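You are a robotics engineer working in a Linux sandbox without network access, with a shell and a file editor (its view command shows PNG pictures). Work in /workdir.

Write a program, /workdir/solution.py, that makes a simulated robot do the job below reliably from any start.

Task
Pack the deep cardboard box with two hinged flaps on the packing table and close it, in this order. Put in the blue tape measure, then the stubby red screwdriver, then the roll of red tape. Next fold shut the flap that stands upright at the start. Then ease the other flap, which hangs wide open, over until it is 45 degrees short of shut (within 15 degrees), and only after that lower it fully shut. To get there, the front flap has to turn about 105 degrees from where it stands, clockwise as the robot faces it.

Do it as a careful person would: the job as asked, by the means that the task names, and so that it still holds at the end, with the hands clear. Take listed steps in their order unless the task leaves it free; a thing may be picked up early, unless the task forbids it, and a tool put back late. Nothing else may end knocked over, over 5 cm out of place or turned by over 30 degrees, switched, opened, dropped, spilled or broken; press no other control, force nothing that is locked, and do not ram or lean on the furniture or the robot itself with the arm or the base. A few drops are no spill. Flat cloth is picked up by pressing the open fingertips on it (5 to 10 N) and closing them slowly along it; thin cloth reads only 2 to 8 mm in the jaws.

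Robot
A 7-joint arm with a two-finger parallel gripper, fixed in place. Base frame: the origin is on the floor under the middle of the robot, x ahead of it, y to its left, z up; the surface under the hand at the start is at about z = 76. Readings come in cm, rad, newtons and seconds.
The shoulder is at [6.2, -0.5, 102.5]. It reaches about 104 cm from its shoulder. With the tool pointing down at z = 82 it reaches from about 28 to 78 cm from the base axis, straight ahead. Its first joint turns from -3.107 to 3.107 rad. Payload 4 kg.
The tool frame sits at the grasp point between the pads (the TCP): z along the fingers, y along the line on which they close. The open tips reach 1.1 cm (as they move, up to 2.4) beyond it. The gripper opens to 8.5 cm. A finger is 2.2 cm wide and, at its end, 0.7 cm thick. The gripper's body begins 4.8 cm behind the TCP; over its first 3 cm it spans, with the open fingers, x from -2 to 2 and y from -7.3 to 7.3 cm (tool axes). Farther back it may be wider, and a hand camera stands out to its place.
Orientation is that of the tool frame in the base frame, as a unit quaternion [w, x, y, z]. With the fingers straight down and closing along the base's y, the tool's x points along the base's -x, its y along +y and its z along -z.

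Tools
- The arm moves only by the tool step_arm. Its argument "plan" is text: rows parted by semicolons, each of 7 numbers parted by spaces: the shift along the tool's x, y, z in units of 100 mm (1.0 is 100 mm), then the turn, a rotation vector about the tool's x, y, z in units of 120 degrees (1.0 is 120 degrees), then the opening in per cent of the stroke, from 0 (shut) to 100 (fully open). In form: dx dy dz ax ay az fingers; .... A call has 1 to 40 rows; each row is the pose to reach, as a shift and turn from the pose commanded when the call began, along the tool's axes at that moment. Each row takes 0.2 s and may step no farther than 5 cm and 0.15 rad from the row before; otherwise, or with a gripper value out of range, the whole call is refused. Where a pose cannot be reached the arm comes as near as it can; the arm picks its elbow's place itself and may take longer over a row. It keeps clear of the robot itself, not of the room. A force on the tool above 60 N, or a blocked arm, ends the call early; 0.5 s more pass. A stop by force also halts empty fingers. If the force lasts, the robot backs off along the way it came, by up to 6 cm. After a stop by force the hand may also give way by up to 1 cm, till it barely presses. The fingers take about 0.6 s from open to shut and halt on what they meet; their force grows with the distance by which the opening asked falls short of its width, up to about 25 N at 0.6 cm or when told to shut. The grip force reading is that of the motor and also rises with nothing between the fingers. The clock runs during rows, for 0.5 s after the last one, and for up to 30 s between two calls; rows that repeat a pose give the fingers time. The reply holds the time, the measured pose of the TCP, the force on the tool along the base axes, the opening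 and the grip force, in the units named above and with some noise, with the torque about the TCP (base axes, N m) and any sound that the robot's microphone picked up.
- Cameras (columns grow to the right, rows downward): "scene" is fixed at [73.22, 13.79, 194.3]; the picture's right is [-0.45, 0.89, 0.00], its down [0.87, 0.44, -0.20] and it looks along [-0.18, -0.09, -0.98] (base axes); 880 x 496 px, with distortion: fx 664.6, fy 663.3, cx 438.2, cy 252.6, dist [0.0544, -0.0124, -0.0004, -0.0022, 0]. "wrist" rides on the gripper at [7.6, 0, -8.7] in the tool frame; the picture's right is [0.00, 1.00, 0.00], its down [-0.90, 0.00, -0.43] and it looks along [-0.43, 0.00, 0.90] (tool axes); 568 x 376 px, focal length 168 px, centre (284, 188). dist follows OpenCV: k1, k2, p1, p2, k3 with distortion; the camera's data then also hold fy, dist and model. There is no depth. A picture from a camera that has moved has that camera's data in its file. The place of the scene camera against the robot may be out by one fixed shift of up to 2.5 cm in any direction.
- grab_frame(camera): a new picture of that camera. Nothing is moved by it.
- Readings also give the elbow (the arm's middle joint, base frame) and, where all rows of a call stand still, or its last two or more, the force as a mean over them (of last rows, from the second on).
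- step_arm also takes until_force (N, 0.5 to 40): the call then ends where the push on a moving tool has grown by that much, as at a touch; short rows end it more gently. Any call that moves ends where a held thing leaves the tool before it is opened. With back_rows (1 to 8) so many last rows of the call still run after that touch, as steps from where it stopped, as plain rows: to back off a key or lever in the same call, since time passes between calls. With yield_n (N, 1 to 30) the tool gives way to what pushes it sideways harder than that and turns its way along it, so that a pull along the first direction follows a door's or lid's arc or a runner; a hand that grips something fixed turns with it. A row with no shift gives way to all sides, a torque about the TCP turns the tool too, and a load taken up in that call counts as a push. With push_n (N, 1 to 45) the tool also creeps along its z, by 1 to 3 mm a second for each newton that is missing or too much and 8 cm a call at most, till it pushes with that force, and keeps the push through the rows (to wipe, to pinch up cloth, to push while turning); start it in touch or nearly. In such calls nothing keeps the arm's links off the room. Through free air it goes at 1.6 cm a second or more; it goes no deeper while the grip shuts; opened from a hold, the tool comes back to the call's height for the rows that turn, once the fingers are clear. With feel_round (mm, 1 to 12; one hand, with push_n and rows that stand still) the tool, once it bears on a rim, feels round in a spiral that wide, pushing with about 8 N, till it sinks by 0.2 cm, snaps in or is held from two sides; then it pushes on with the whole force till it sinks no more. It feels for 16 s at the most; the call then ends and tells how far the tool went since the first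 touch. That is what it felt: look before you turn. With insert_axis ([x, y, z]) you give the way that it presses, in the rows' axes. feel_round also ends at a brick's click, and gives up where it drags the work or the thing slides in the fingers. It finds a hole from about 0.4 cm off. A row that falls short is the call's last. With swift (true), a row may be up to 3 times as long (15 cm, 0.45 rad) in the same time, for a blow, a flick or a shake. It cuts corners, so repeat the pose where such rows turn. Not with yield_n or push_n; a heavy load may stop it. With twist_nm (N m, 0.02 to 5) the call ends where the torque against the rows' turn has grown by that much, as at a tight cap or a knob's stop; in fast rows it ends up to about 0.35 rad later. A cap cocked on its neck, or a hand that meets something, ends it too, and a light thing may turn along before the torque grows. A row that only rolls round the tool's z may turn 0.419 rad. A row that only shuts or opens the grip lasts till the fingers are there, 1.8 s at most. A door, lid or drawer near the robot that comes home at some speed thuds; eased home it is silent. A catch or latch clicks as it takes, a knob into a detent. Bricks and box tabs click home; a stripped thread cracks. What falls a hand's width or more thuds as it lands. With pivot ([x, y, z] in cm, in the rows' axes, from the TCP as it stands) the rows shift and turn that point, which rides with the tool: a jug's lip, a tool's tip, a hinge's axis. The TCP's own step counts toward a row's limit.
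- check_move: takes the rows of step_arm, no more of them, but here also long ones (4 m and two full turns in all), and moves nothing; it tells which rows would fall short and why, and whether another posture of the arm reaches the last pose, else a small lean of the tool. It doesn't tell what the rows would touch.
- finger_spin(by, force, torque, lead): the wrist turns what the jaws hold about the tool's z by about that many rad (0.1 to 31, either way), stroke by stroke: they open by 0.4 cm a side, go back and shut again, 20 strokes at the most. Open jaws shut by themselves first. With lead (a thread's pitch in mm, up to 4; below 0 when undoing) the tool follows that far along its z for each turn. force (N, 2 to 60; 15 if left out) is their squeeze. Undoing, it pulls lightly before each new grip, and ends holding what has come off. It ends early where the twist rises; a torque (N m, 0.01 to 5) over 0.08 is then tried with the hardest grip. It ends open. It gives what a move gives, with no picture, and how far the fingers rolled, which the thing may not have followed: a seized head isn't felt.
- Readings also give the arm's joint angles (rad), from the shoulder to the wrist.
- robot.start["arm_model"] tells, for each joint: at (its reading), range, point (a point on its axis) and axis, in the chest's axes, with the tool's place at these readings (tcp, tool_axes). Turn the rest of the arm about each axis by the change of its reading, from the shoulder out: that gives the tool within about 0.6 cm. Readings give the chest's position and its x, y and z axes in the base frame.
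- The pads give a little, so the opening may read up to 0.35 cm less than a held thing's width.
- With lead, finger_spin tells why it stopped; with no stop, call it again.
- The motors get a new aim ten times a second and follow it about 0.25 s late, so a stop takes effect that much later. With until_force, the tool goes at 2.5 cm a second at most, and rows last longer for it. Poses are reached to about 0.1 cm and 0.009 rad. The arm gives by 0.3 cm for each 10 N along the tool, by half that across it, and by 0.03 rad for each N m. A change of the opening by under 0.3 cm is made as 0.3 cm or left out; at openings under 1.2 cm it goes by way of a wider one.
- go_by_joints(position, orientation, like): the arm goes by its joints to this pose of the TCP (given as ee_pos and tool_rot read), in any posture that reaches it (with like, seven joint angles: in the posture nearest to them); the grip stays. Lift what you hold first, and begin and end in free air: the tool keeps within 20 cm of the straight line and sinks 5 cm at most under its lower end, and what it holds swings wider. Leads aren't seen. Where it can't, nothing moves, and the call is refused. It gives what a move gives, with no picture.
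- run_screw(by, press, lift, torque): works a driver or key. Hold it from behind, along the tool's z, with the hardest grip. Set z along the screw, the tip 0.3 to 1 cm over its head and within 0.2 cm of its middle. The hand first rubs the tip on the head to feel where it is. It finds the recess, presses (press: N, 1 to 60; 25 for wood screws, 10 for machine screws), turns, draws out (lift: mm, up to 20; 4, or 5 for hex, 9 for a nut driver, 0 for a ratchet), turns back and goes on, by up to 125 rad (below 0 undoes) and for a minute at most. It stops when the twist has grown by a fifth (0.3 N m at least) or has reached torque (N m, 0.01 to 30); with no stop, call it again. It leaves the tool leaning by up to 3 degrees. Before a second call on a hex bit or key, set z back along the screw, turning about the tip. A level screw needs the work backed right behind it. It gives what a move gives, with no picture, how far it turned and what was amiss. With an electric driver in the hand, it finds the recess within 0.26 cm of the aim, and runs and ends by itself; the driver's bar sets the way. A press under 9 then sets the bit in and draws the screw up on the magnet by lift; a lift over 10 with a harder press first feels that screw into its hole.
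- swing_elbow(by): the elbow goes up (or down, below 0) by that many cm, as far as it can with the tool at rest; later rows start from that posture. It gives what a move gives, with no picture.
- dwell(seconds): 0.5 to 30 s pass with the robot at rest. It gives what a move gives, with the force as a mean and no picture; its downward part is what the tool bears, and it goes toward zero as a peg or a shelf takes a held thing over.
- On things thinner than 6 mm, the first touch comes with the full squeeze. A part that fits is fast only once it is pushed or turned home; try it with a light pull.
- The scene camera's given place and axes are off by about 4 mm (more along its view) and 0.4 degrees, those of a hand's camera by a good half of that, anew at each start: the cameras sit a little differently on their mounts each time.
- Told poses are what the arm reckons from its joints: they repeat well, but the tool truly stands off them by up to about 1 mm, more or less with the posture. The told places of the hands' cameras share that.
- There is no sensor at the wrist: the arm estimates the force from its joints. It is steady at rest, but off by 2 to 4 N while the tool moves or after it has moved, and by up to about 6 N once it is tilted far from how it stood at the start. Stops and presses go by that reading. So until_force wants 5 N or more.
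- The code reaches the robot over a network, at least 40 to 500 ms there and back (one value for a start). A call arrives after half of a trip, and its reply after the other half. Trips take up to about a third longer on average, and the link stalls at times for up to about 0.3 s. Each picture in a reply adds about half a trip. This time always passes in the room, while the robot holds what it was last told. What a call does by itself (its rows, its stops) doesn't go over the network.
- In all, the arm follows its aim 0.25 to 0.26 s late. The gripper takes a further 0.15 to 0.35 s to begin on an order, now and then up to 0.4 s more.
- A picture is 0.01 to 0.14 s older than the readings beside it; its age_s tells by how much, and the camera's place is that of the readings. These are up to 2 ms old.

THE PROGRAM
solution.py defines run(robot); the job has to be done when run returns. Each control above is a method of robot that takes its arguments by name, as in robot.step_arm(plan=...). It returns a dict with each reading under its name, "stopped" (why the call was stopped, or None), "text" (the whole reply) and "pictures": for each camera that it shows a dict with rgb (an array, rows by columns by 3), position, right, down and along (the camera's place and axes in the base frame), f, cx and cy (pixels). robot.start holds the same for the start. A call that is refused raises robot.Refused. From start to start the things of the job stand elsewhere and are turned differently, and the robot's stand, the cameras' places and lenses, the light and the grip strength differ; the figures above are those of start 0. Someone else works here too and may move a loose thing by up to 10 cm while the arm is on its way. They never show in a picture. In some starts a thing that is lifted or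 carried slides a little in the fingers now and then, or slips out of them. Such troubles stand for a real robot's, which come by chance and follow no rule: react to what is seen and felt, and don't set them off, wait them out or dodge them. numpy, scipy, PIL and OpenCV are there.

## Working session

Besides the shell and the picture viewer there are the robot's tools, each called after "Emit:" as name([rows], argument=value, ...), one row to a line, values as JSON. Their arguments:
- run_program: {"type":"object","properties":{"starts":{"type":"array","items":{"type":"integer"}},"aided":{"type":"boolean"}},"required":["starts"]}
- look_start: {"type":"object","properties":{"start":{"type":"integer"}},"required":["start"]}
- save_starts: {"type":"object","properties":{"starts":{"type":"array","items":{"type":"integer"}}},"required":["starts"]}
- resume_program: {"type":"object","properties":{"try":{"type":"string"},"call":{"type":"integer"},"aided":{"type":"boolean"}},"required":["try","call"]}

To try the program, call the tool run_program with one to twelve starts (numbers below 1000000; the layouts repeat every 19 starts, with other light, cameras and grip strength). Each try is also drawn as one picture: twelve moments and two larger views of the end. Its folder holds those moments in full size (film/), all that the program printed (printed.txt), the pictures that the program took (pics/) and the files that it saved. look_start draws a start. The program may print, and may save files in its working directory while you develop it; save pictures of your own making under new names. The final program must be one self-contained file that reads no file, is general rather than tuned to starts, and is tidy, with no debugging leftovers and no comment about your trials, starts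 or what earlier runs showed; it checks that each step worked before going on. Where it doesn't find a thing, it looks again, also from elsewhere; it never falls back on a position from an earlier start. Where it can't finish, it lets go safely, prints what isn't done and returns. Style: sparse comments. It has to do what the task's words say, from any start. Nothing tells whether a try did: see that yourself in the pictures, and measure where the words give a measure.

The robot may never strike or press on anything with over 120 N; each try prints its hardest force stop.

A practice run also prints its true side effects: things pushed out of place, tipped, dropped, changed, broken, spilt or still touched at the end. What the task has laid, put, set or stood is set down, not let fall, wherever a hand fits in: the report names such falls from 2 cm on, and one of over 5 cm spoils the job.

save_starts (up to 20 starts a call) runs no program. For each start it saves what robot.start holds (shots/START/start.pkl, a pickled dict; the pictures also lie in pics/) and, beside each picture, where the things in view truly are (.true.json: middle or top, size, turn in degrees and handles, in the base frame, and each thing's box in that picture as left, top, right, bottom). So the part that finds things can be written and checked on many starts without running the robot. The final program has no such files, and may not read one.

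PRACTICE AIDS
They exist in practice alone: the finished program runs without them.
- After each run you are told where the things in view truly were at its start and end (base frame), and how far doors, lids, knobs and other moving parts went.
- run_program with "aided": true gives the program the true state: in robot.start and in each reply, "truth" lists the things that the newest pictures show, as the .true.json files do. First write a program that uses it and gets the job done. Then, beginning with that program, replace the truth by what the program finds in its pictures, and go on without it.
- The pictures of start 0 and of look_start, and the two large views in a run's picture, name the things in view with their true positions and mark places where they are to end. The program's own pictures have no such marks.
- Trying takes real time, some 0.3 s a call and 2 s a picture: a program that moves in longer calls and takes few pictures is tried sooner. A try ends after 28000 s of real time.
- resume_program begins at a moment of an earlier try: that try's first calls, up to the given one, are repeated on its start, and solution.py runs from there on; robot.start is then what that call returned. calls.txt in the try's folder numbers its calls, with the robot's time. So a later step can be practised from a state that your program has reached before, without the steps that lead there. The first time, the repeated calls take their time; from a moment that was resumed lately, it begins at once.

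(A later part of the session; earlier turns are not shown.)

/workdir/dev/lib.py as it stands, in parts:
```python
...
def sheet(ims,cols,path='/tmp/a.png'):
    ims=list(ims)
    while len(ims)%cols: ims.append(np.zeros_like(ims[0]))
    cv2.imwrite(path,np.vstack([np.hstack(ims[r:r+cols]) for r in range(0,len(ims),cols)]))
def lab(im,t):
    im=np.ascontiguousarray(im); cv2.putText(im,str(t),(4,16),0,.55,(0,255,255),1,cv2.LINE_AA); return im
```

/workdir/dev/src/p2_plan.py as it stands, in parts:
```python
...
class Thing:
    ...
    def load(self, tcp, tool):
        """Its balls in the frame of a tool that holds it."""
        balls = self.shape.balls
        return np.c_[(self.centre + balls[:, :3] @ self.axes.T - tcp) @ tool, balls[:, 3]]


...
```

```bash
cd /workdir/dev; cat src/p3_see.py; cat lib.py util.py devlog.py aided1.py t_box.py
```

```text
# ---------------------------------------------------------------- seeing

def blocked(eye, points, solids):
    """Which points are hidden from the eye by the solids."""
    hidden = np.zeros(points.shape[:-1], bool)
    for solid in solids:
        start = (eye - solid.centre) @ solid.axes
        ray = (points - eye) @ solid.axes + 1e-9
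        a, b = (-solid.half - start) / ray, (solid.half - start) / ray
        enter, leave = np.minimum(a, b).max(-1), np.maximum(a, b).min(-1)
        hidden |= (enter < leave) & (leave > 0) & (enter < 1 - 0.7 / np.linalg.norm(ray, axis=-1))
    return hidden


def ramp(value, low, high):
    return np.clip((value - low) / (high - low), 0, 1)


def climb(score, start, steps, rounds):
    """Pattern search for the peak of a function that scores a batch of points."""
    best, steps = np.array(start, float), np.array(steps, float)
    moves = np.vstack([np.zeros(len(best)), np.eye(len(best)), -np.eye(len(best))])
    for _ in range(rounds):
        for _ in range(8):
            values = score(best + moves * steps)
            if values.argmax() == 0:
                break
            best += moves[values.argmax()] * steps
        steps /= 2
    return best, values.max()


class View:
    """A picture without lens distortion, with the robot's own body masked out."""

    def __init__(self, picture, arm, q, slack):
        self.eye = np.array(picture["position"], float)
        self.axes = np.array([picture["right"], picture["down"], picture["along"]], float)
        self.lens = np.array([[picture["f"], 0, picture["cx"] - 0.5],
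                              [0, picture.get("fy", picture["f"]), picture["cy"] - 0.5], [0, 0, 1]])
        rgb = np.asarray(picture["rgb"], np.float32)
        self.size = rgb.shape[1::-1]
        inside = np.ones(rgb.shape[:2], np.float32)
        if picture.get("dist") is not None:
            rgb, inside = (cv2.undistort(a, self.lens, np.array(picture["dist"], float)) for a in (rgb, inside))
        self.log = np.log(cv2.GaussianBlur(rgb, (0, 0), 0.7) + 8)
        coarse = np.stack(np.meshgrid(*(np.arange(1.5, n, 4) for n in self.size)), -1)
        self.rays = self.ray(coarse)
        balls = arm.balls(arm.posture(q)) - self.eye
        far, radius = np.linalg.norm(balls, axis=1), arm.radius + slack
        seen = far > radius + 2.5
        body = (self.rays @ balls[seen].T > np.sqrt(far[seen] ** 2 - radius[seen] ** 2)).any(-1)
        self.free = self.enlarge(~body) * cv2.erode(inside, np.ones((7, 7)), borderValue=0).round()
        self.slopes = {}

    def enlarge(self, coarse):
        return cv2.resize(coarse.astype(np.float32), self.size, interpolation=cv2.INTER_NEAREST)

    def ray(self, pixels):
        return unit(np.concatenate([pixels, np.ones_like(pixels[..., :1])], -1) @ np.linalg.inv(self.lens).T @ self.axes)

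    def on_level(self, rays, height):
        return self.eye + rays * ((height - self.eye[2]) / np.minimum(rays[..., 2:], -0.02))

    def project(self, points):
        p = (points - self.eye) @ (self.lens @ self.axes).T
        return np.where(p[..., 2:] > 1, p[..., :2] / np.maximum(p[..., 2:], 1), -1000)

    @staticmethod
    def sample(image, pixels):
        flat = np.clip(pixels, -1000, 3000).astype(np.float32).reshape(-1, pixels.shape[-2], 2)
        return cv2.remap(image, flat, None, cv2.INTER_LINEAR).reshape(pixels.shape[:-1] + image.shape[2:])

    def shows(self, points, solids=()):
        return (self.sample(self.free, self.project(points)) > 0.99) & ~blocked(self.eye, points, solids)

    def edge_strength(self, points, ways, blur):
        """From 0 to 1, how clear an edge runs through each point along its way."""
        if blur not in self.slopes:
            soft = cv2.GaussianBlur(self.log, (0, 0), blur)
            self.slopes[blur] = [cv2.Sobel(soft, -1, *d) * (blur + 0.7) / 8 for d in ((1, 0), (0, 1))]
        at = self.project(points)
        run = unit(self.project(points + 0.2 * ways) - at)
        dx, dy = (self.sample(slope, at) for slope in self.slopes[blur])
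        across = np.linalg.norm(dx * run[..., 1:] - dy * run[..., :1], axis=-1)
        along = np.linalg.norm(dx * run[..., :1] + dy * run[..., 1:], axis=-1)
        strength = np.maximum(across - 2 * along, 0)
        return strength / (strength + 0.08)

    def brown(self):
        red, green, blue = np.moveaxis(self.log, -1, 0)
        return ramp(red - blue, 0.2, 0.4) * ramp(red - 2 * green + blue, 0.45, 0.3)


def edge_points(lines):
    """Points along (from, to) lines, and the way of the line at each."""
    points, ways = [], []
    for a, b in np.array(lines, float):
        count = max(int(np.linalg.norm(b - a) / 1.3), 3)
        points.append(np.linspace(a, b, count + 2)[1:-1])
        ways.append(np.tile(unit(b - a), (count, 1)))
    return np.vstack(points), np.vstack(ways)


def carton_lines(half, top):
    """Rim, corners and foot of an open carton, in its own frame."""
    corners = np.array([(1, 1), (1, -1), (-1, -1), (-1, 1)])
    lines = []
    for a, b in zip(corners, np.roll(corners, 1, 0)):
        lines += [([*a * (half - WALL / 2), top], [*b * (half - WALL / 2), top]),
                  ([*a * half, TABLE], [*b * half, TABLE]), ([*a * half, TABLE], [*a * half, top])]
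    return lines


def flap_lines(box, end, angle):
    hinge, axes = box.flap_frame(end, angle)
    a, b, c, d = (hinge + axes @ [r * FLAP_LENGTH, s * BOX_HALF[1], 0] for r, s in ((0, 1), (1, 1), (1, -1), (0, -1)))
    return [(a, b), (b, c), (c, d)]


def fit_edges(views, lines, pose, solids_at, free_height=False, blurs=(3.0, 1.5, 0.6)):
    """Move a wire model onto the edges in the views. A pose is x, y, z, yaw; returns it and its mean strength."""
    local, local_ways = edge_points(lines)

    def placed(poses):
        turn = Rotation.from_rotvec(poses[:, 3:] * UP).as_matrix().swapaxes(1, 2)
        return local @ turn + poses[:, None, :3], local_ways @ turn

    for blur in blurs:
        solids = solids_at(pose)
        shown = [view.shows(placed(np.array([pose]))[0][0], solids) for view in views]

        def score(poses):
            points, ways = placed(poses)
            total = sum(view.edge_strength(points, ways, blur) @ mask for view, mask in zip(views, shown))
            return total / (np.sum(shown) + 25)

        pose, strength = climb(score, pose, blur * np.array([0.3, 0.3, 0.5 * free_height, 0.012]), 4)
    return pose, strength


def rim_guesses(view, half, height, count):
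    """Poses (x, y, 0, yaw) at which a brown rectangle of this size shows at this height."""
    cell, size = 0.6, 360
    long, wide = np.round(half / cell).astype(int)
    layers = np.dstack([cv2.GaussianBlur(view.log, (0, 0), 0.8), view.free])
    brown, found = view.brown(), []
    for yaw in np.radians(np.arange(0, 180, 3)):
        axes = level_axes(yaw)
        corner = np.array([45.0, 0, height]) - axes @ [1, 1, 0] * cell * size / 2
        warp = view.lens @ view.axes @ columns(cell * axes[:, 0], cell * axes[:, 1], corner - view.eye)
        flat, flat_brown = (cv2.warpPerspective(a, warp, (size, size), flags=cv2.INTER_LINEAR | cv2.WARP_INVERSE_MAP)
                            for a in (layers, brown))
        depth = warp[2] @ np.array([*np.meshgrid(np.arange(size), np.arange(size)), np.ones((size, size))]).reshape(3, -1)
        valid = cv2.erode(flat[..., 3], np.ones((3, 3))) * (depth.reshape(size, size) > 5)
        dx, dy = (np.abs(cv2.Sobel(flat[..., :3], -1, *d)) @ np.float32([1, 1, 1]) / 8 for d in ((1, 0), (0, 1)))
        total = 0
        for axis, across, along, reach, span in ((0, dy, dx, wide, (2 * long, 1)), (1, dx, dy, long, (1, 2 * wide))):
            edge = np.maximum(across - 2 * along, 0)
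            edge = cv2.dilate(np.float32(valid * edge / (edge + 0.12)), np.ones((3, 3)))
            line = cv2.blur(edge, span) * max(span) / (2 * long)
            total = total + np.roll(line, reach, axis) + np.roll(line, -reach, axis)
        filled = (cv2.blur(np.float32(flat_brown * valid), (2 * long, 2 * wide))
                  / (cv2.blur(np.float32(valid), (2 * long, 2 * wide)) + 0.05))
        total = np.float32(total * filled)
        rows, cols = np.nonzero((total == cv2.dilate(total, np.ones((11, 11)))) & (total > 0.3))
        found += [(total[r, c], *(corner + axes @ [c, r, 0] * cell)[:2], 0, yaw) for r, c in zip(rows, cols)]
    picks = []
    for _, *pose in sorted(found, reverse=True):
        if all(np.hypot(pose[0] - p[0], pose[1] - p[1]) > 4 or abs(np.sin(pose[3] - p[3])) > 0.15 for p in picks):
            picks.append(pose)
        if len(picks) == count:
            break
    return np.array(picks).reshape(-1, 4)


def fit_box(views, box, free_height=False, blurs=(3.0, 1.5, 0.6)):
    """The box moved onto its edges in the views, their strength, and how much too high it appears."""
    def at(pose):
        return replace(box, x=pose[0], y=pose[1], yaw=pose[3])

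    home = at(np.zeros(4))
    lines = carton_lines(BOX_HALF, RIM) + flap_lines(home, BACK, box.back) + flap_lines(home, FRONT, box.front)
    pose, strength = fit_edges(views, lines, [box.x, box.y, 0, box.yaw],
                               lambda p: [s._replace(centre=s.centre + p[2] * UP) for s in at(p).flaps() + [at(p).block()]],
                               free_height, blurs)
    return at(pose), strength, pose[2]


def search_box(view, like, free_height):
    fits = [fit_box([view], replace(like, x=x, y=y, yaw=yaw + flip), free_height)
            for x, y, _, yaw in rim_guesses(view, BOX_HALF, RIM, 12) for flip in (0, np.pi)]
    return max(fits, key=lambda fit: fit[1], default=(None, 0, 0))


def flap_angle(views, box, end):
    """The angle at which a flap's outline shows best, and the strength of its edges there."""
    angles, scores = np.radians(np.arange(-2, 176, 1.0)), []
    for angle in angles:
        points, ways = edge_points(flap_lines(box, end, angle))
        shown = [view.shows(points, [box.block(), box.flap(-end)]) for view in views]
        total = sum(view.edge_strength(points, ways, 1.0) @ mask for view, mask in zip(views, shown))
        scores.append(total / (np.sum(shown) + 10))
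    return angles[np.argmax(scores)], max(scores)


import glob
from util import *
for f in sorted(glob.glob('/workdir/dev/src/p*.py')): exec(compile(open(f).read(),f,'exec'))
def true_box(T):
    b=np.array(T['back flap']['pivot']); f=np.array(T['front flap']['pivot']); c=T['open cardboard box']['centre']
    m=(b+f+np.array(c))/3
    return Box(m[0],m[1],np.arctan2(f[1]-b[1],f[0]-b[0]),np.radians(T['back flap']['now']),np.radians(T['front flap']['now']))
def draw_solid(im,p,s,col,K=1):
    import itertools
    C=np.array(list(itertools.product((-1,1),repeat=3)))
    X=s.centre+(C*s.half)@s.axes.T
    for a in range(8):
        for b in range(a):
            if (C[a]!=C[b]).sum()==1:
                L=np.linspace(X[a],X[b],12); L=L[(L-p['position'])@p['along']>2]
                if len(L)>1: cv2.polylines(im,[np.int32(((proj(p,L)+.5)*K-.5)*16)],False,col,1,cv2.LINE_AA,4)
def draw_arm(im,p,arm,q,K=1):
    B=arm.balls(arm.posture(np.array(q))); uv=(proj(p,B)+.5)*K-.5; z=(B-p['position'])@p['along']
    m=np.zeros(im.shape[:2],np.uint8)
    for c,r,zz in zip(uv,arm.radius,z):
        if zz>3: cv2.circle(m,tuple(np.int32(c*16)),int(r*p['f']/zz*K*16),255,-1,8,4)
    cv2.drawContours(im,cv2.findContours(m,cv2.RETR_LIST,cv2.CHAIN_APPROX_NONE)[0],-1,(0,255,0),1)
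def true_things(T):
    out=[]
    for n,sh in (('tape measure',MEASURE),('stubby screwdriver',DRIVER),('insulating tape',ROLL)):
        out.append(Thing(sh,np.r_[T[n]['centre'][:2],TABLE+sh.half[2]],np.radians(T[n]['yaw'])))
    return out
def logs(run):
    d=pickle.load(open(f'/workdir/runs/{run}/log.pkl','rb'))
    for l in d['log']: l['pic']['rgb']=cv2.imdecode(l['pic']['rgb'],1)
    return d['start'],d['log']
def sheet(ims,cols,path='/tmp/a.png'):
    ims=list(ims)
    while len(ims)%cols: ims.append(np.zeros_like(ims[0]))
    cv2.imwrite(path,np.vstack([np.hstack(ims[r:r+cols]) for r in range(0,len(ims),cols)]))
def lab(im,t):
    im=np.ascontiguousarray(im); cv2.putText(im,str(t),(4,16),0,.55,(0,255,255),1,cv2.LINE_AA); return im
import json,pickle,numpy as np,cv2
from scipy.spatial.transform import Rotation as R
np.set_printoptions(precision=3,suppress=True,linewidth=200)
def load(i):
    s=pickle.load(open(f'/workdir/shots/{i}/start.pkl','rb'))
    T={}
    for c in ('wrist','scene'):
        for t in json.load(open(f'/workdir/shots/{i}/pics/000_{c}.true.json'))['things']: T[t['name']]=t
    return s,T
def proj(p,X):
    X=np.atleast_2d(X)-p['position']
    z=X@p['along']; x=X@p['right']/z; y=X@p['down']/z
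    d=p.get('dist')
    if d is not None:
        r2=x*x+y*y; k=1+d[0]*r2+d[1]*r2**2+d[4]*r2**3
        x,y=x*k+2*d[2]*x*y+d[3]*(r2+2*x*x), y*k+d[2]*(r2+2*y*y)+2*d[3]*x*y
    return np.c_[p['f']*x+p['cx'],p.get('fy',p['f'])*y+p['cy']]
def qmat(q): return R.from_quat([*q[1:],q[0]]).as_matrix()
# ---- development only
import pickle
class Spy:
    def __init__(s,robot):
        s._r=robot; s.start=robot.start; s.Refused=robot.Refused; s.log=[]; s.last=robot.start; s.truth={}; s.n=0; s.tag=''
        s._t(robot.start)
    def _t(s,r):
        for t in r.get('truth') or []: s.truth[t['name']]=t
    def __getattr__(s,name):
        f=getattr(s._r,name)
        def g(**k):
            s.n+=1
            try: r=f(**k)
            except s.Refused as e:
                print('  #%d %s REFUSED %s'%(s.n,name,e)); raise
            s._t(r)
            if name=='grab_frame':
                p=dict(r['pictures'][k['camera']]); p['rgb']=cv2.imencode('.png',p['rgb'],[cv2.IMWRITE_PNG_COMPRESSION,1])[1]
                s.log.append(dict(n=s.n,tag=s.tag,cam=k['camera'],pic=p,state={a:s.last[a] for a in ('ee_pos','tool_rot','joint angles','gripper_width')},truth=dict(s.truth)))
                print('  #%d picture %s %s'%(s.n,k['camera'],s.tag))
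            elif 'ee_pos' in r:
                extra=[l[:200] for l in r['text'].split('\n') if not l.startswith(('time_s','ee_pos','tool_rot','wrist_f','moment','gripper','chest','elbow','joint','mean f','truth'))]
                dq=' dq %.2f'%np.abs(np.array(r['joint angles'])-k['like']).max() if 'like' in k else ''
                print('  #%d %s t%.1f %s F%s w%.2f g%.0f%s %s'%(s.n,name,r['time_s'],r['ee_pos'],r['wrist_force'],r['gripper_width'],r['gripper_force'],dq,' | '.join(extra)))
                s.last=r
            return r
        return g
    def save(s):
        st={k:v for k,v in s.start.items()}
        pickle.dump(dict(start=st,log=s.log),open('log.pkl','wb'))
def true_box(T):
    b=np.array(T['back flap']['pivot']); f=np.array(T['front flap']['pivot']); c=T['open cardboard box']['centre']
    m=(b+f+np.array(c))/3
    return Box(m[0],m[1],np.arctan2(f[1]-b[1],f[0]-b[0]),np.radians(T['back flap']['now']),np.radians(T['front flap']['now']))
def true_things(T):
    return [Thing(sh,np.r_[T[n]['centre'][:2],TABLE+sh.half[2]],np.radians(T[n]['yaw'])) for n,sh in (('tape measure',MEASURE),('stubby screwdriver',DRIVER),('insulating tape',ROLL))]
def run(robot):
    robot=Spy(robot)
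    try: job(robot)
    finally: robot.save()
def job(robot):
    m=Mover(robot); arm=m.arm
    def snap(tag,scene=False):
        robot.tag=tag; m.picture('wrist')
        if scene: m.picture('scene')
    box=true_box(robot.truth); packed=[]
    def room(k=0): return STAND+[box.block(),table_top()]+box.flaps()+[o.solid() for o in true_things(robot.truth)[k:]]
    def view(tag):
        c=box.place([0,0,RIM])
        v=plan_view(arm,c,c+[0,0,33]-8*unit(c*[1,1,0]),room())[0]
        assert m.travel(v,room()); snap(tag,True)
    view('box')
    for k in range(3):
        for attempt in range(4):
            th=true_things(robot.truth)[k]
            g=plan_grasp(arm,th,STAND+[box.block()]+box.flaps()+[o.solid() for o in true_things(robot.truth)[k+1:]])
            m.set_grip(th.shape.opening)
            assert m.travel(g[-1],room(k)); snap('pre%d'%k,True)
            if np.linalg.norm(true_things(robot.truth)[k].centre-th.centre)<0.3: break
            print('MOVED')
        m.trace(g[:1:-1]); m.trace(g[2::-1],until_force=10); snap('at%d'%k)
        print('miss',m.tcp-arm.posture(g[0]).tcp, 'truth',true_things(robot.truth)[k].centre-th.centre)
        m.set_grip(0); 
        ld=th.load(m.tcp,m.tool); tcp0,tool0=m.tcp,m.tool
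        p=plan_set_down(arm,box,th.shape,ld,m.tool[2],STAND+[o.solid() for o in packed],(-9,9,0)[k])
        m.trace(g); snap('lift%d'%k)
        if not m.travel(p[-1],room(k+1)): print('travel stopped'); snap('lost',True); return
        snap('over%d'%k)
        if not m.trace(p[:0:-1]): print('in stopped'); snap('lost',True); return
        print('dev',(m.q-p[1]).round(2))
        e=arm.posture(p[0])
        m.glide([(e.tcp,e.tool),(e.tcp-0.8*UP,e.tool)],pace=0.3,until_force=6)
        print('down',m.tcp-e.tcp)
        c=m.tcp+m.tool@((th.centre-tcp0)@tool0); ax=m.tool@tool0.T@th.axes[:,0]
        packed.append(Thing(th.shape,c,np.arctan2(ax[1],ax[0]))); print('expected',c)
        m.set_grip(th.shape.width+1.2); m.trace(p[:6]); snap('left%d'%k); m.trace(p[5:]); snap('out%d'%k)
        arm.set_hand(m.opening); t=robot.truth[('tape measure','stubby screwdriver','insulating tape')[k]]; print('TRUE',t['centre'],t['tilt'],'box',robot.truth['open cardboard box']['centre'])
    m.set_grip(0)
    for end,b in ((BACK,0),(FRONT,45),(FRONT,0)):
        box=true_box(robot.truth)
        p=plan_push(arm,box,end,box.angle(end),np.radians(b),STAND)
        assert m.travel(p[0],room(3))
        m.trace(p[:-3],pace=1.5); m.trace(p[-4:-2],pace=0.25); print('dev',(m.q-p[-3]).round(2)); snap('push',True); print(robot.truth['back flap']['now'],robot.truth['front flap']['now'])
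        m.trace(p[-3:]); robot.dwell(seconds=3); snap('pushed',True); print(robot.truth['back flap']['now'],robot.truth['front flap']['now'])
        box=true_box(robot.truth)
        view('flap')
from lib import *
import time,sys
for i in map(int,sys.argv[1:]):
    s,T=load(i); arm=Arm(s); tb=true_box(T); t0=time.time()
    v=View(s['pictures']['scene'],arm,np.array(s['joint angles']),2.5)
    G=rim_guesses(v,BOX_HALF,RIM,12); t1=time.time()
    fits=[fit_box([v],Box(x,y,yaw+f),True) for x,y,_,yaw in G for f in (0,np.pi)]
    k=int(np.argmax([f[1] for f in fits])); b,st,dz=fits[k]
    other=max(f[1] for f in fits if np.hypot(f[0].x-b.x,f[0].y-b.y)>2 or np.cos(f[0].yaw-b.yaw)<.99)
    print(i,'rank',k//2,'str %.2f next %.2f err %.2f %.2f %.2f yaw %.2f'%(st,other,b.x-tb.x,b.y-tb.y,dz,np.degrees(np.sin(b.yaw-tb.yaw))),np.cos(b.yaw-tb.yaw).round(),'t %.1f %.1f'%(t1-t0,time.time()-t1))
```

View /workdir/start0/pics/000_scene.png

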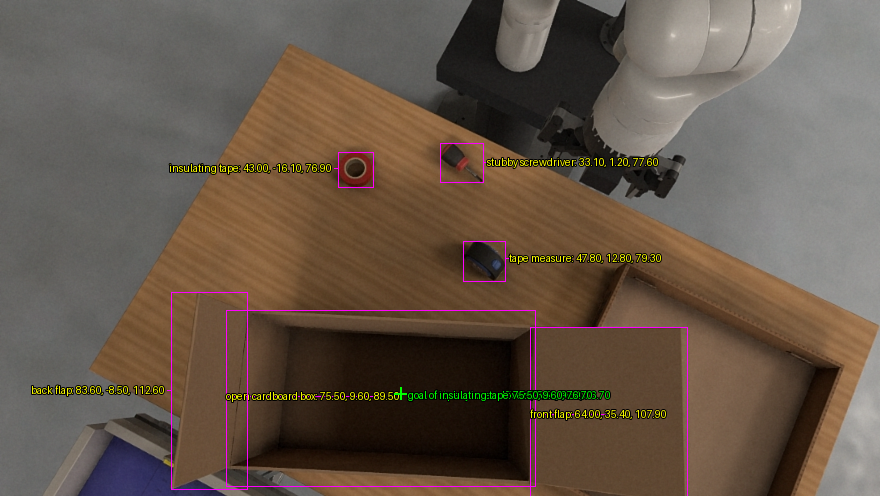

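```bash
cd /workdir/dev; export OMP_NUM_THREADS=1; cat > d2.py <<'E'
from lib import *
ims=[]
for i in range(19):
    s,T=load(i); ims.append(lab(cv2.resize(s['pictures']['scene']['rgb'][...,::-1],None,fx=.55,fy=.55,interpolation=cv2.INTER_AREA),i))
sheet(ims,4)
s,T=load(0)
for k,v in T.items(): print(k,v)
E
python d2.py; ls /workdir/runs; ls /workdir/runs/006_start5 /workdir/runs/006_start5/film
```

```text
tape measure {'name': 'tape measure', 'centre': [47.8, 12.8, 79.3], 'size': [7.2, 3.2, 6.7], 'yaw': 79.0, 'tilt': 1, 'foot_top_z': [76.0, 82.7], 'box': [463, 241, 505, 281]}
open cardboard box {'name': 'open cardboard box', 'centre': [75.5, 9.6, 89.5], 'size': [20.9, 40.0, 27.0], 'yaw': -156.0, 'tilt': 0, 'foot_top_z': [76.0, 103.0], 'box': [226, 310, 535, 486]}
stubby screwdriver {'name': 'stubby screwdriver', 'centre': [33.1, 1.2, 77.6], 'size': [9.5, 3.6, 3.3], 'yaw': 77.0, 'tilt': 0, 'foot_top_z': [76.0, 79.3], 'handles': [[32.5, -1.3, 77.6]], 'box': [440, 143, 483, 182]}
insulating tape {'name': 'insulating tape', 'centre': [43.0, -16.1, 76.9], 'size': [6.2, 6.2, 1.9], 'yaw': -177.0, 'tilt': 0, 'foot_top_z': [76.0, 77.9], 'box': [338, 152, 373, 187]}
back flap {'name': 'back flap', 'centre': [83.6, -8.5, 112.6], 'moves': 'turns', 'axis': [0.91, 0.41, 0.0], 'pivot': [83.6, -8.5, 103.1], 'now': 90.0, 'shut_open': [0.0, 170.0], 'box': [171, 292, 247, 489]}
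front flap {'name': 'front flap', 'centre': [64.0, 35.4, 107.9], 'moves': 'turns', 'axis': [-0.91, -0.41, 0.0], 'pivot': [67.5, 27.7, 103.1], 'now': 150.3, 'shut_open': [0.0, 170.0], 'box': [530, 327, 687, 503]}
002_start0
003_start0
004_start0
005_start0
006_start11
006_start13
006_start5
006_start6
/workdir/runs/006_start5:
calls.txt
film
film.png
log.pkl
pics
printed.txt
solution.py

/workdir/runs/006_start5/film:
00_0s.png
01_17s.png
02_32s.png
03_45s.png
04_62s.png
05_78s.png
06_98s.png
07_118s.png
08_140s.png
09_160s.png
10_182s.png
11_198s.png
```

View /tmp/a.png

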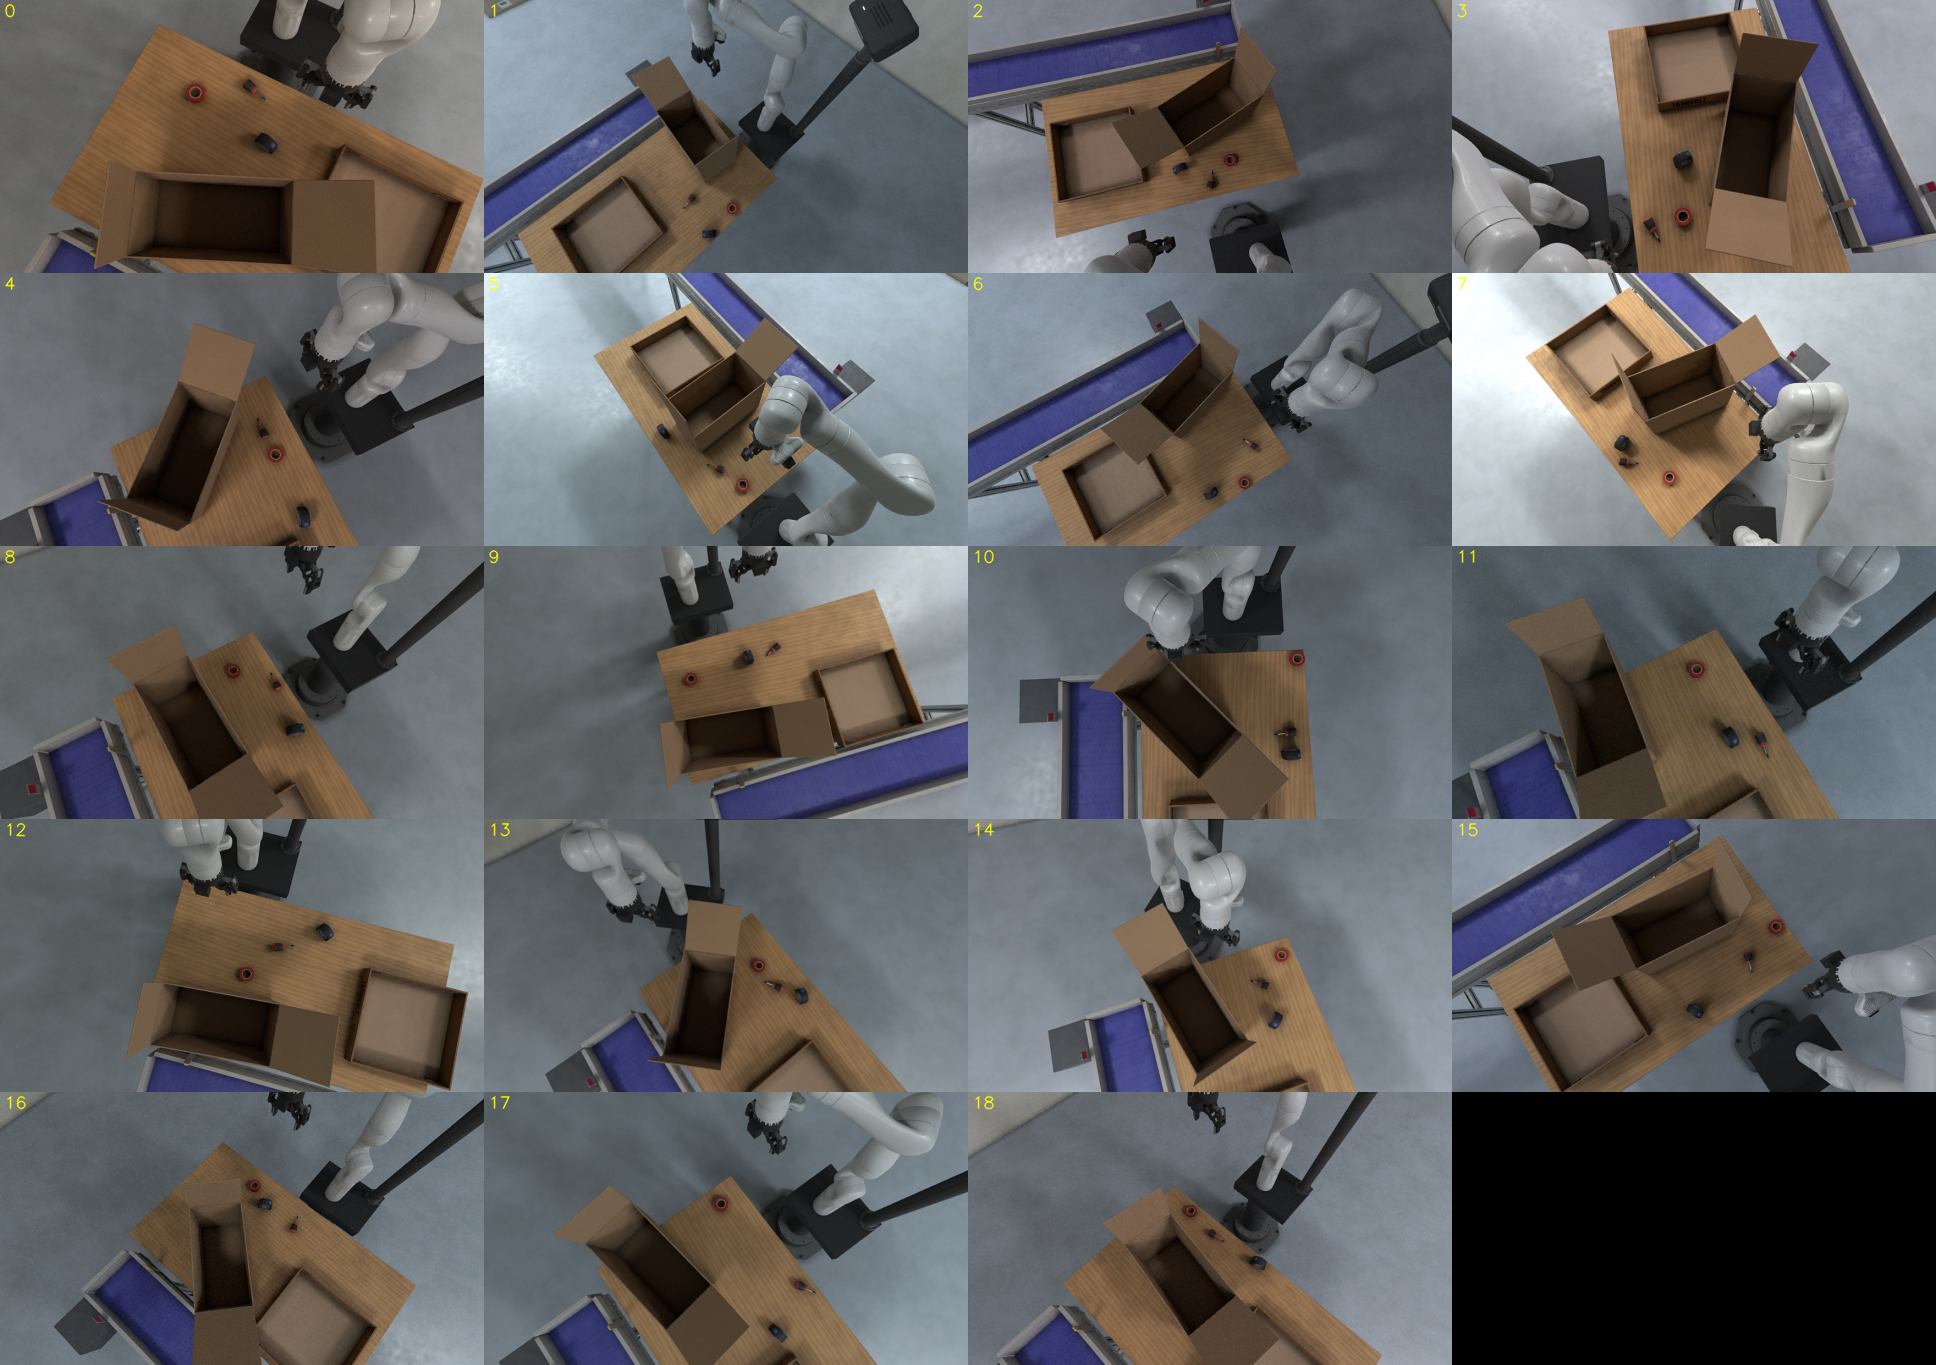

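Emit:
save_starts(starts=[19,20,21,22,23,24,25,26,27,28,29,30,31,32,33,34,35,36,37,38])

```text
shots/19: start.pkl, pics/000_scene.true.json, pics/000_wrist.true.json
shots/20: start.pkl, pics/000_scene.true.json, pics/000_wrist.true.json
shots/21: start.pkl, pics/000_scene.true.json, pics/000_wrist.true.json
shots/22: start.pkl, pics/000_scene.true.json, pics/000_wrist.true.json
shots/23: start.pkl, pics/000_scene.true.json, pics/000_wrist.true.json
shots/24: start.pkl, pics/000_scene.true.json, pics/000_wrist.true.json
shots/25: start.pkl, pics/000_scene.true.json, pics/000_wrist.true.json
shots/26: start.pkl, pics/000_scene.true.json, pics/000_wrist.true.json
shots/27: start.pkl, pics/000_scene.true.json, pics/000_wrist.true.json
shots/28: start.pkl, pics/000_scene.true.json, pics/000_wrist.true.json
shots/29: start.pkl, pics/000_scene.true.json, pics/000_wrist.true.json
shots/30: start.pkl, pics/000_scene.true.json, pics/000_wrist.true.json
shots/31: start.pkl, pics/000_scene.true.json, pics/000_wrist.true.json
shots/32: start.pkl, pics/000_scene.true.json, pics/000_wrist.true.json
shots/33: start.pkl, pics/000_scene.true.json, pics/000_wrist.true.json
shots/34: start.pkl, pics/000_scene.true.json, pics/000_wrist.true.json
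shots/35: start.pkl, pics/000_scene.true.json, pics/000_wrist.true.json
shots/36: start.pkl, pics/000_scene.true.json, pics/000_wrist.true.json
shots/37: start.pkl, pics/000_scene.true.json, pics/000_wrist.true.json
shots/38: start.pkl, pics/000_scene.true.json, pics/000_wrist.true.json
```

Emit:
save_starts(starts=[39,40,41,42,43,44,45,46,47,48,49,50,51,52,53,54,55,56,57,58])

```text
shots/39: start.pkl, pics/000_scene.true.json, pics/000_wrist.true.json
shots/40: start.pkl, pics/000_scene.true.json, pics/000_wrist.true.json
shots/41: start.pkl, pics/000_scene.true.json, pics/000_wrist.true.json
shots/42: start.pkl, pics/000_scene.true.json, pics/000_wrist.true.json
shots/43: start.pkl, pics/000_scene.true.json, pics/000_wrist.true.json
shots/44: start.pkl, pics/000_scene.true.json, pics/000_wrist.true.json
shots/45: start.pkl, pics/000_scene.true.json, pics/000_wrist.true.json
shots/46: start.pkl, pics/000_scene.true.json, pics/000_wrist.true.json
shots/47: start.pkl, pics/000_scene.true.json, pics/000_wrist.true.json
shots/48: start.pkl, pics/000_scene.true.json, pics/000_wrist.true.json
shots/49: start.pkl, pics/000_scene.true.json, pics/000_wrist.true.json
shots/50: start.pkl, pics/000_scene.true.json, pics/000_wrist.true.json
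shots/51: start.pkl, pics/000_scene.true.json, pics/000_wrist.true.json
shots/52: start.pkl, pics/000_scene.true.json, pics/000_wrist.true.json
shots/53: start.pkl, pics/000_scene.true.json, pics/000_wrist.true.json
shots/54: start.pkl, pics/000_scene.true.json, pics/000_wrist.true.json
shots/55: start.pkl, pics/000_scene.true.json, pics/000_wrist.true.json
shots/56: start.pkl, pics/000_scene.true.json, pics/000_wrist.true.json
shots/57: start.pkl, pics/000_scene.true.json, pics/000_wrist.true.json
shots/58: start.pkl, pics/000_scene.true.json, pics/000_wrist.true.json
```

Emit:
save_starts(starts=[59,60,61,62,63,64,65,66,67,68,69,70,71,72,73,74,75])

```text
shots/59: start.pkl, pics/000_scene.true.json, pics/000_wrist.true.json
shots/60: start.pkl, pics/000_scene.true.json, pics/000_wrist.true.json
shots/61: start.pkl, pics/000_scene.true.json, pics/000_wrist.true.json
shots/62: start.pkl, pics/000_scene.true.json, pics/000_wrist.true.json
shots/63: start.pkl, pics/000_scene.true.json, pics/000_wrist.true.json
shots/64: start.pkl, pics/000_scene.true.json, pics/000_wrist.true.json
shots/65: start.pkl, pics/000_scene.true.json, pics/000_wrist.true.json
shots/66: start.pkl, pics/000_scene.true.json, pics/000_wrist.true.json
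shots/67: start.pkl, pics/000_scene.true.json, pics/000_wrist.true.json
shots/68: start.pkl, pics/000_scene.true.json, pics/000_wrist.true.json
shots/69: start.pkl, pics/000_scene.true.json, pics/000_wrist.true.json
shots/70: start.pkl, pics/000_scene.true.json, pics/000_wrist.true.json
shots/71: start.pkl, pics/000_scene.true.json, pics/000_wrist.true.json
shots/72: start.pkl, pics/000_scene.true.json, pics/000_wrist.true.json
shots/73: start.pkl, pics/000_scene.true.json, pics/000_wrist.true.json
shots/74: start.pkl, pics/000_scene.true.json, pics/000_wrist.true.json
shots/75: start.pkl, pics/000_scene.true.json, pics/000_wrist.true.json
```

```bash
cd /workdir/dev; export OMP_NUM_THREADS=1; cat > d2.py <<'E'
from lib import *
ims=[]
for i in range(19,47):
    s,T=load(i); ims.append(lab(cv2.resize(s['pictures']['scene']['rgb'][...,::-1],(484,273),interpolation=cv2.INTER_AREA),i))
sheet(ims,4)
for i in (0,19,38,57,1,20,39,58):
    s,T=load(i); p=s['pictures']['scene']; print(i,p['rgb'].shape,p['position'],p['f'],s['ee_pos'],[T[n]['centre'] for n in ('tape measure','open cardboard box')],T['front flap']['now'],T['back flap']['now'], s['pictures']['wrist']['f'], s['pictures']['wrist'].get('dist'))
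print(sorted({(load(i)[1]['front flap']['now'],load(i)[1]['back flap']['now']) for i in range(76)}))
E
python d2.py
```

```text
0 (496, 880, 3) [ 73.22  13.79 194.3 ] 664.6 [42.09, 20.28, 123.83] [[47.8, 12.8, 79.3], [75.5, 9.6, 89.5]] 150.3 90.0 167.7 None
19 (496, 880, 3) [ 62.42  15.8  196.26] 525.8 [37.18, -5.66, 123.81] [[47.8, 12.8, 79.3], [75.5, 9.6, 89.5]] 150.3 90.0 167.7 None
38 (496, 880, 3) [ 44.33  -3.69 196.39] 569.7 [35.8, 11.61, 126.89] [[47.8, 12.8, 79.3], [75.5, 9.6, 89.5]] 150.3 90.0 167.7 None
57 (496, 880, 3) [ 14.35  -1.25 226.62] 664.6 [30.28, 22.34, 123.83] [[47.8, 12.8, 79.3], [75.5, 9.6, 89.5]] 150.3 90.0 167.7 None
1 (496, 880, 3) [ 61.65  21.54 196.44] 378.6 [27.44, -25.72, 123.83] [[73.2, 24.8, 79.3], [45.9, -15.3, 89.5]] 150.3 90.0 167.7 None
20 (496, 880, 3) [ 54.2   16.34 198.77] 412.7 [28.78, -24.25, 123.85] [[73.2, 24.8, 79.3], [45.9, -15.3, 89.5]] 150.3 90.0 167.7 None
39 (496, 880, 3) [ 66.95  17.67 196.65] 377.9 [37.57, -2.52, 123.84] [[73.2, 24.8, 79.3], [45.9, -15.3, 89.5]] 150.3 90.0 167.7 None
58 (496, 880, 3) [ 42.08  27.79 194.98] 447.7 [32.49, -18.93, 123.87] [[73.2, 24.8, 79.3], [45.9, -15.3, 89.5]] 150.3 90.0 167.7 None
[(150.3, 90.0)]
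```

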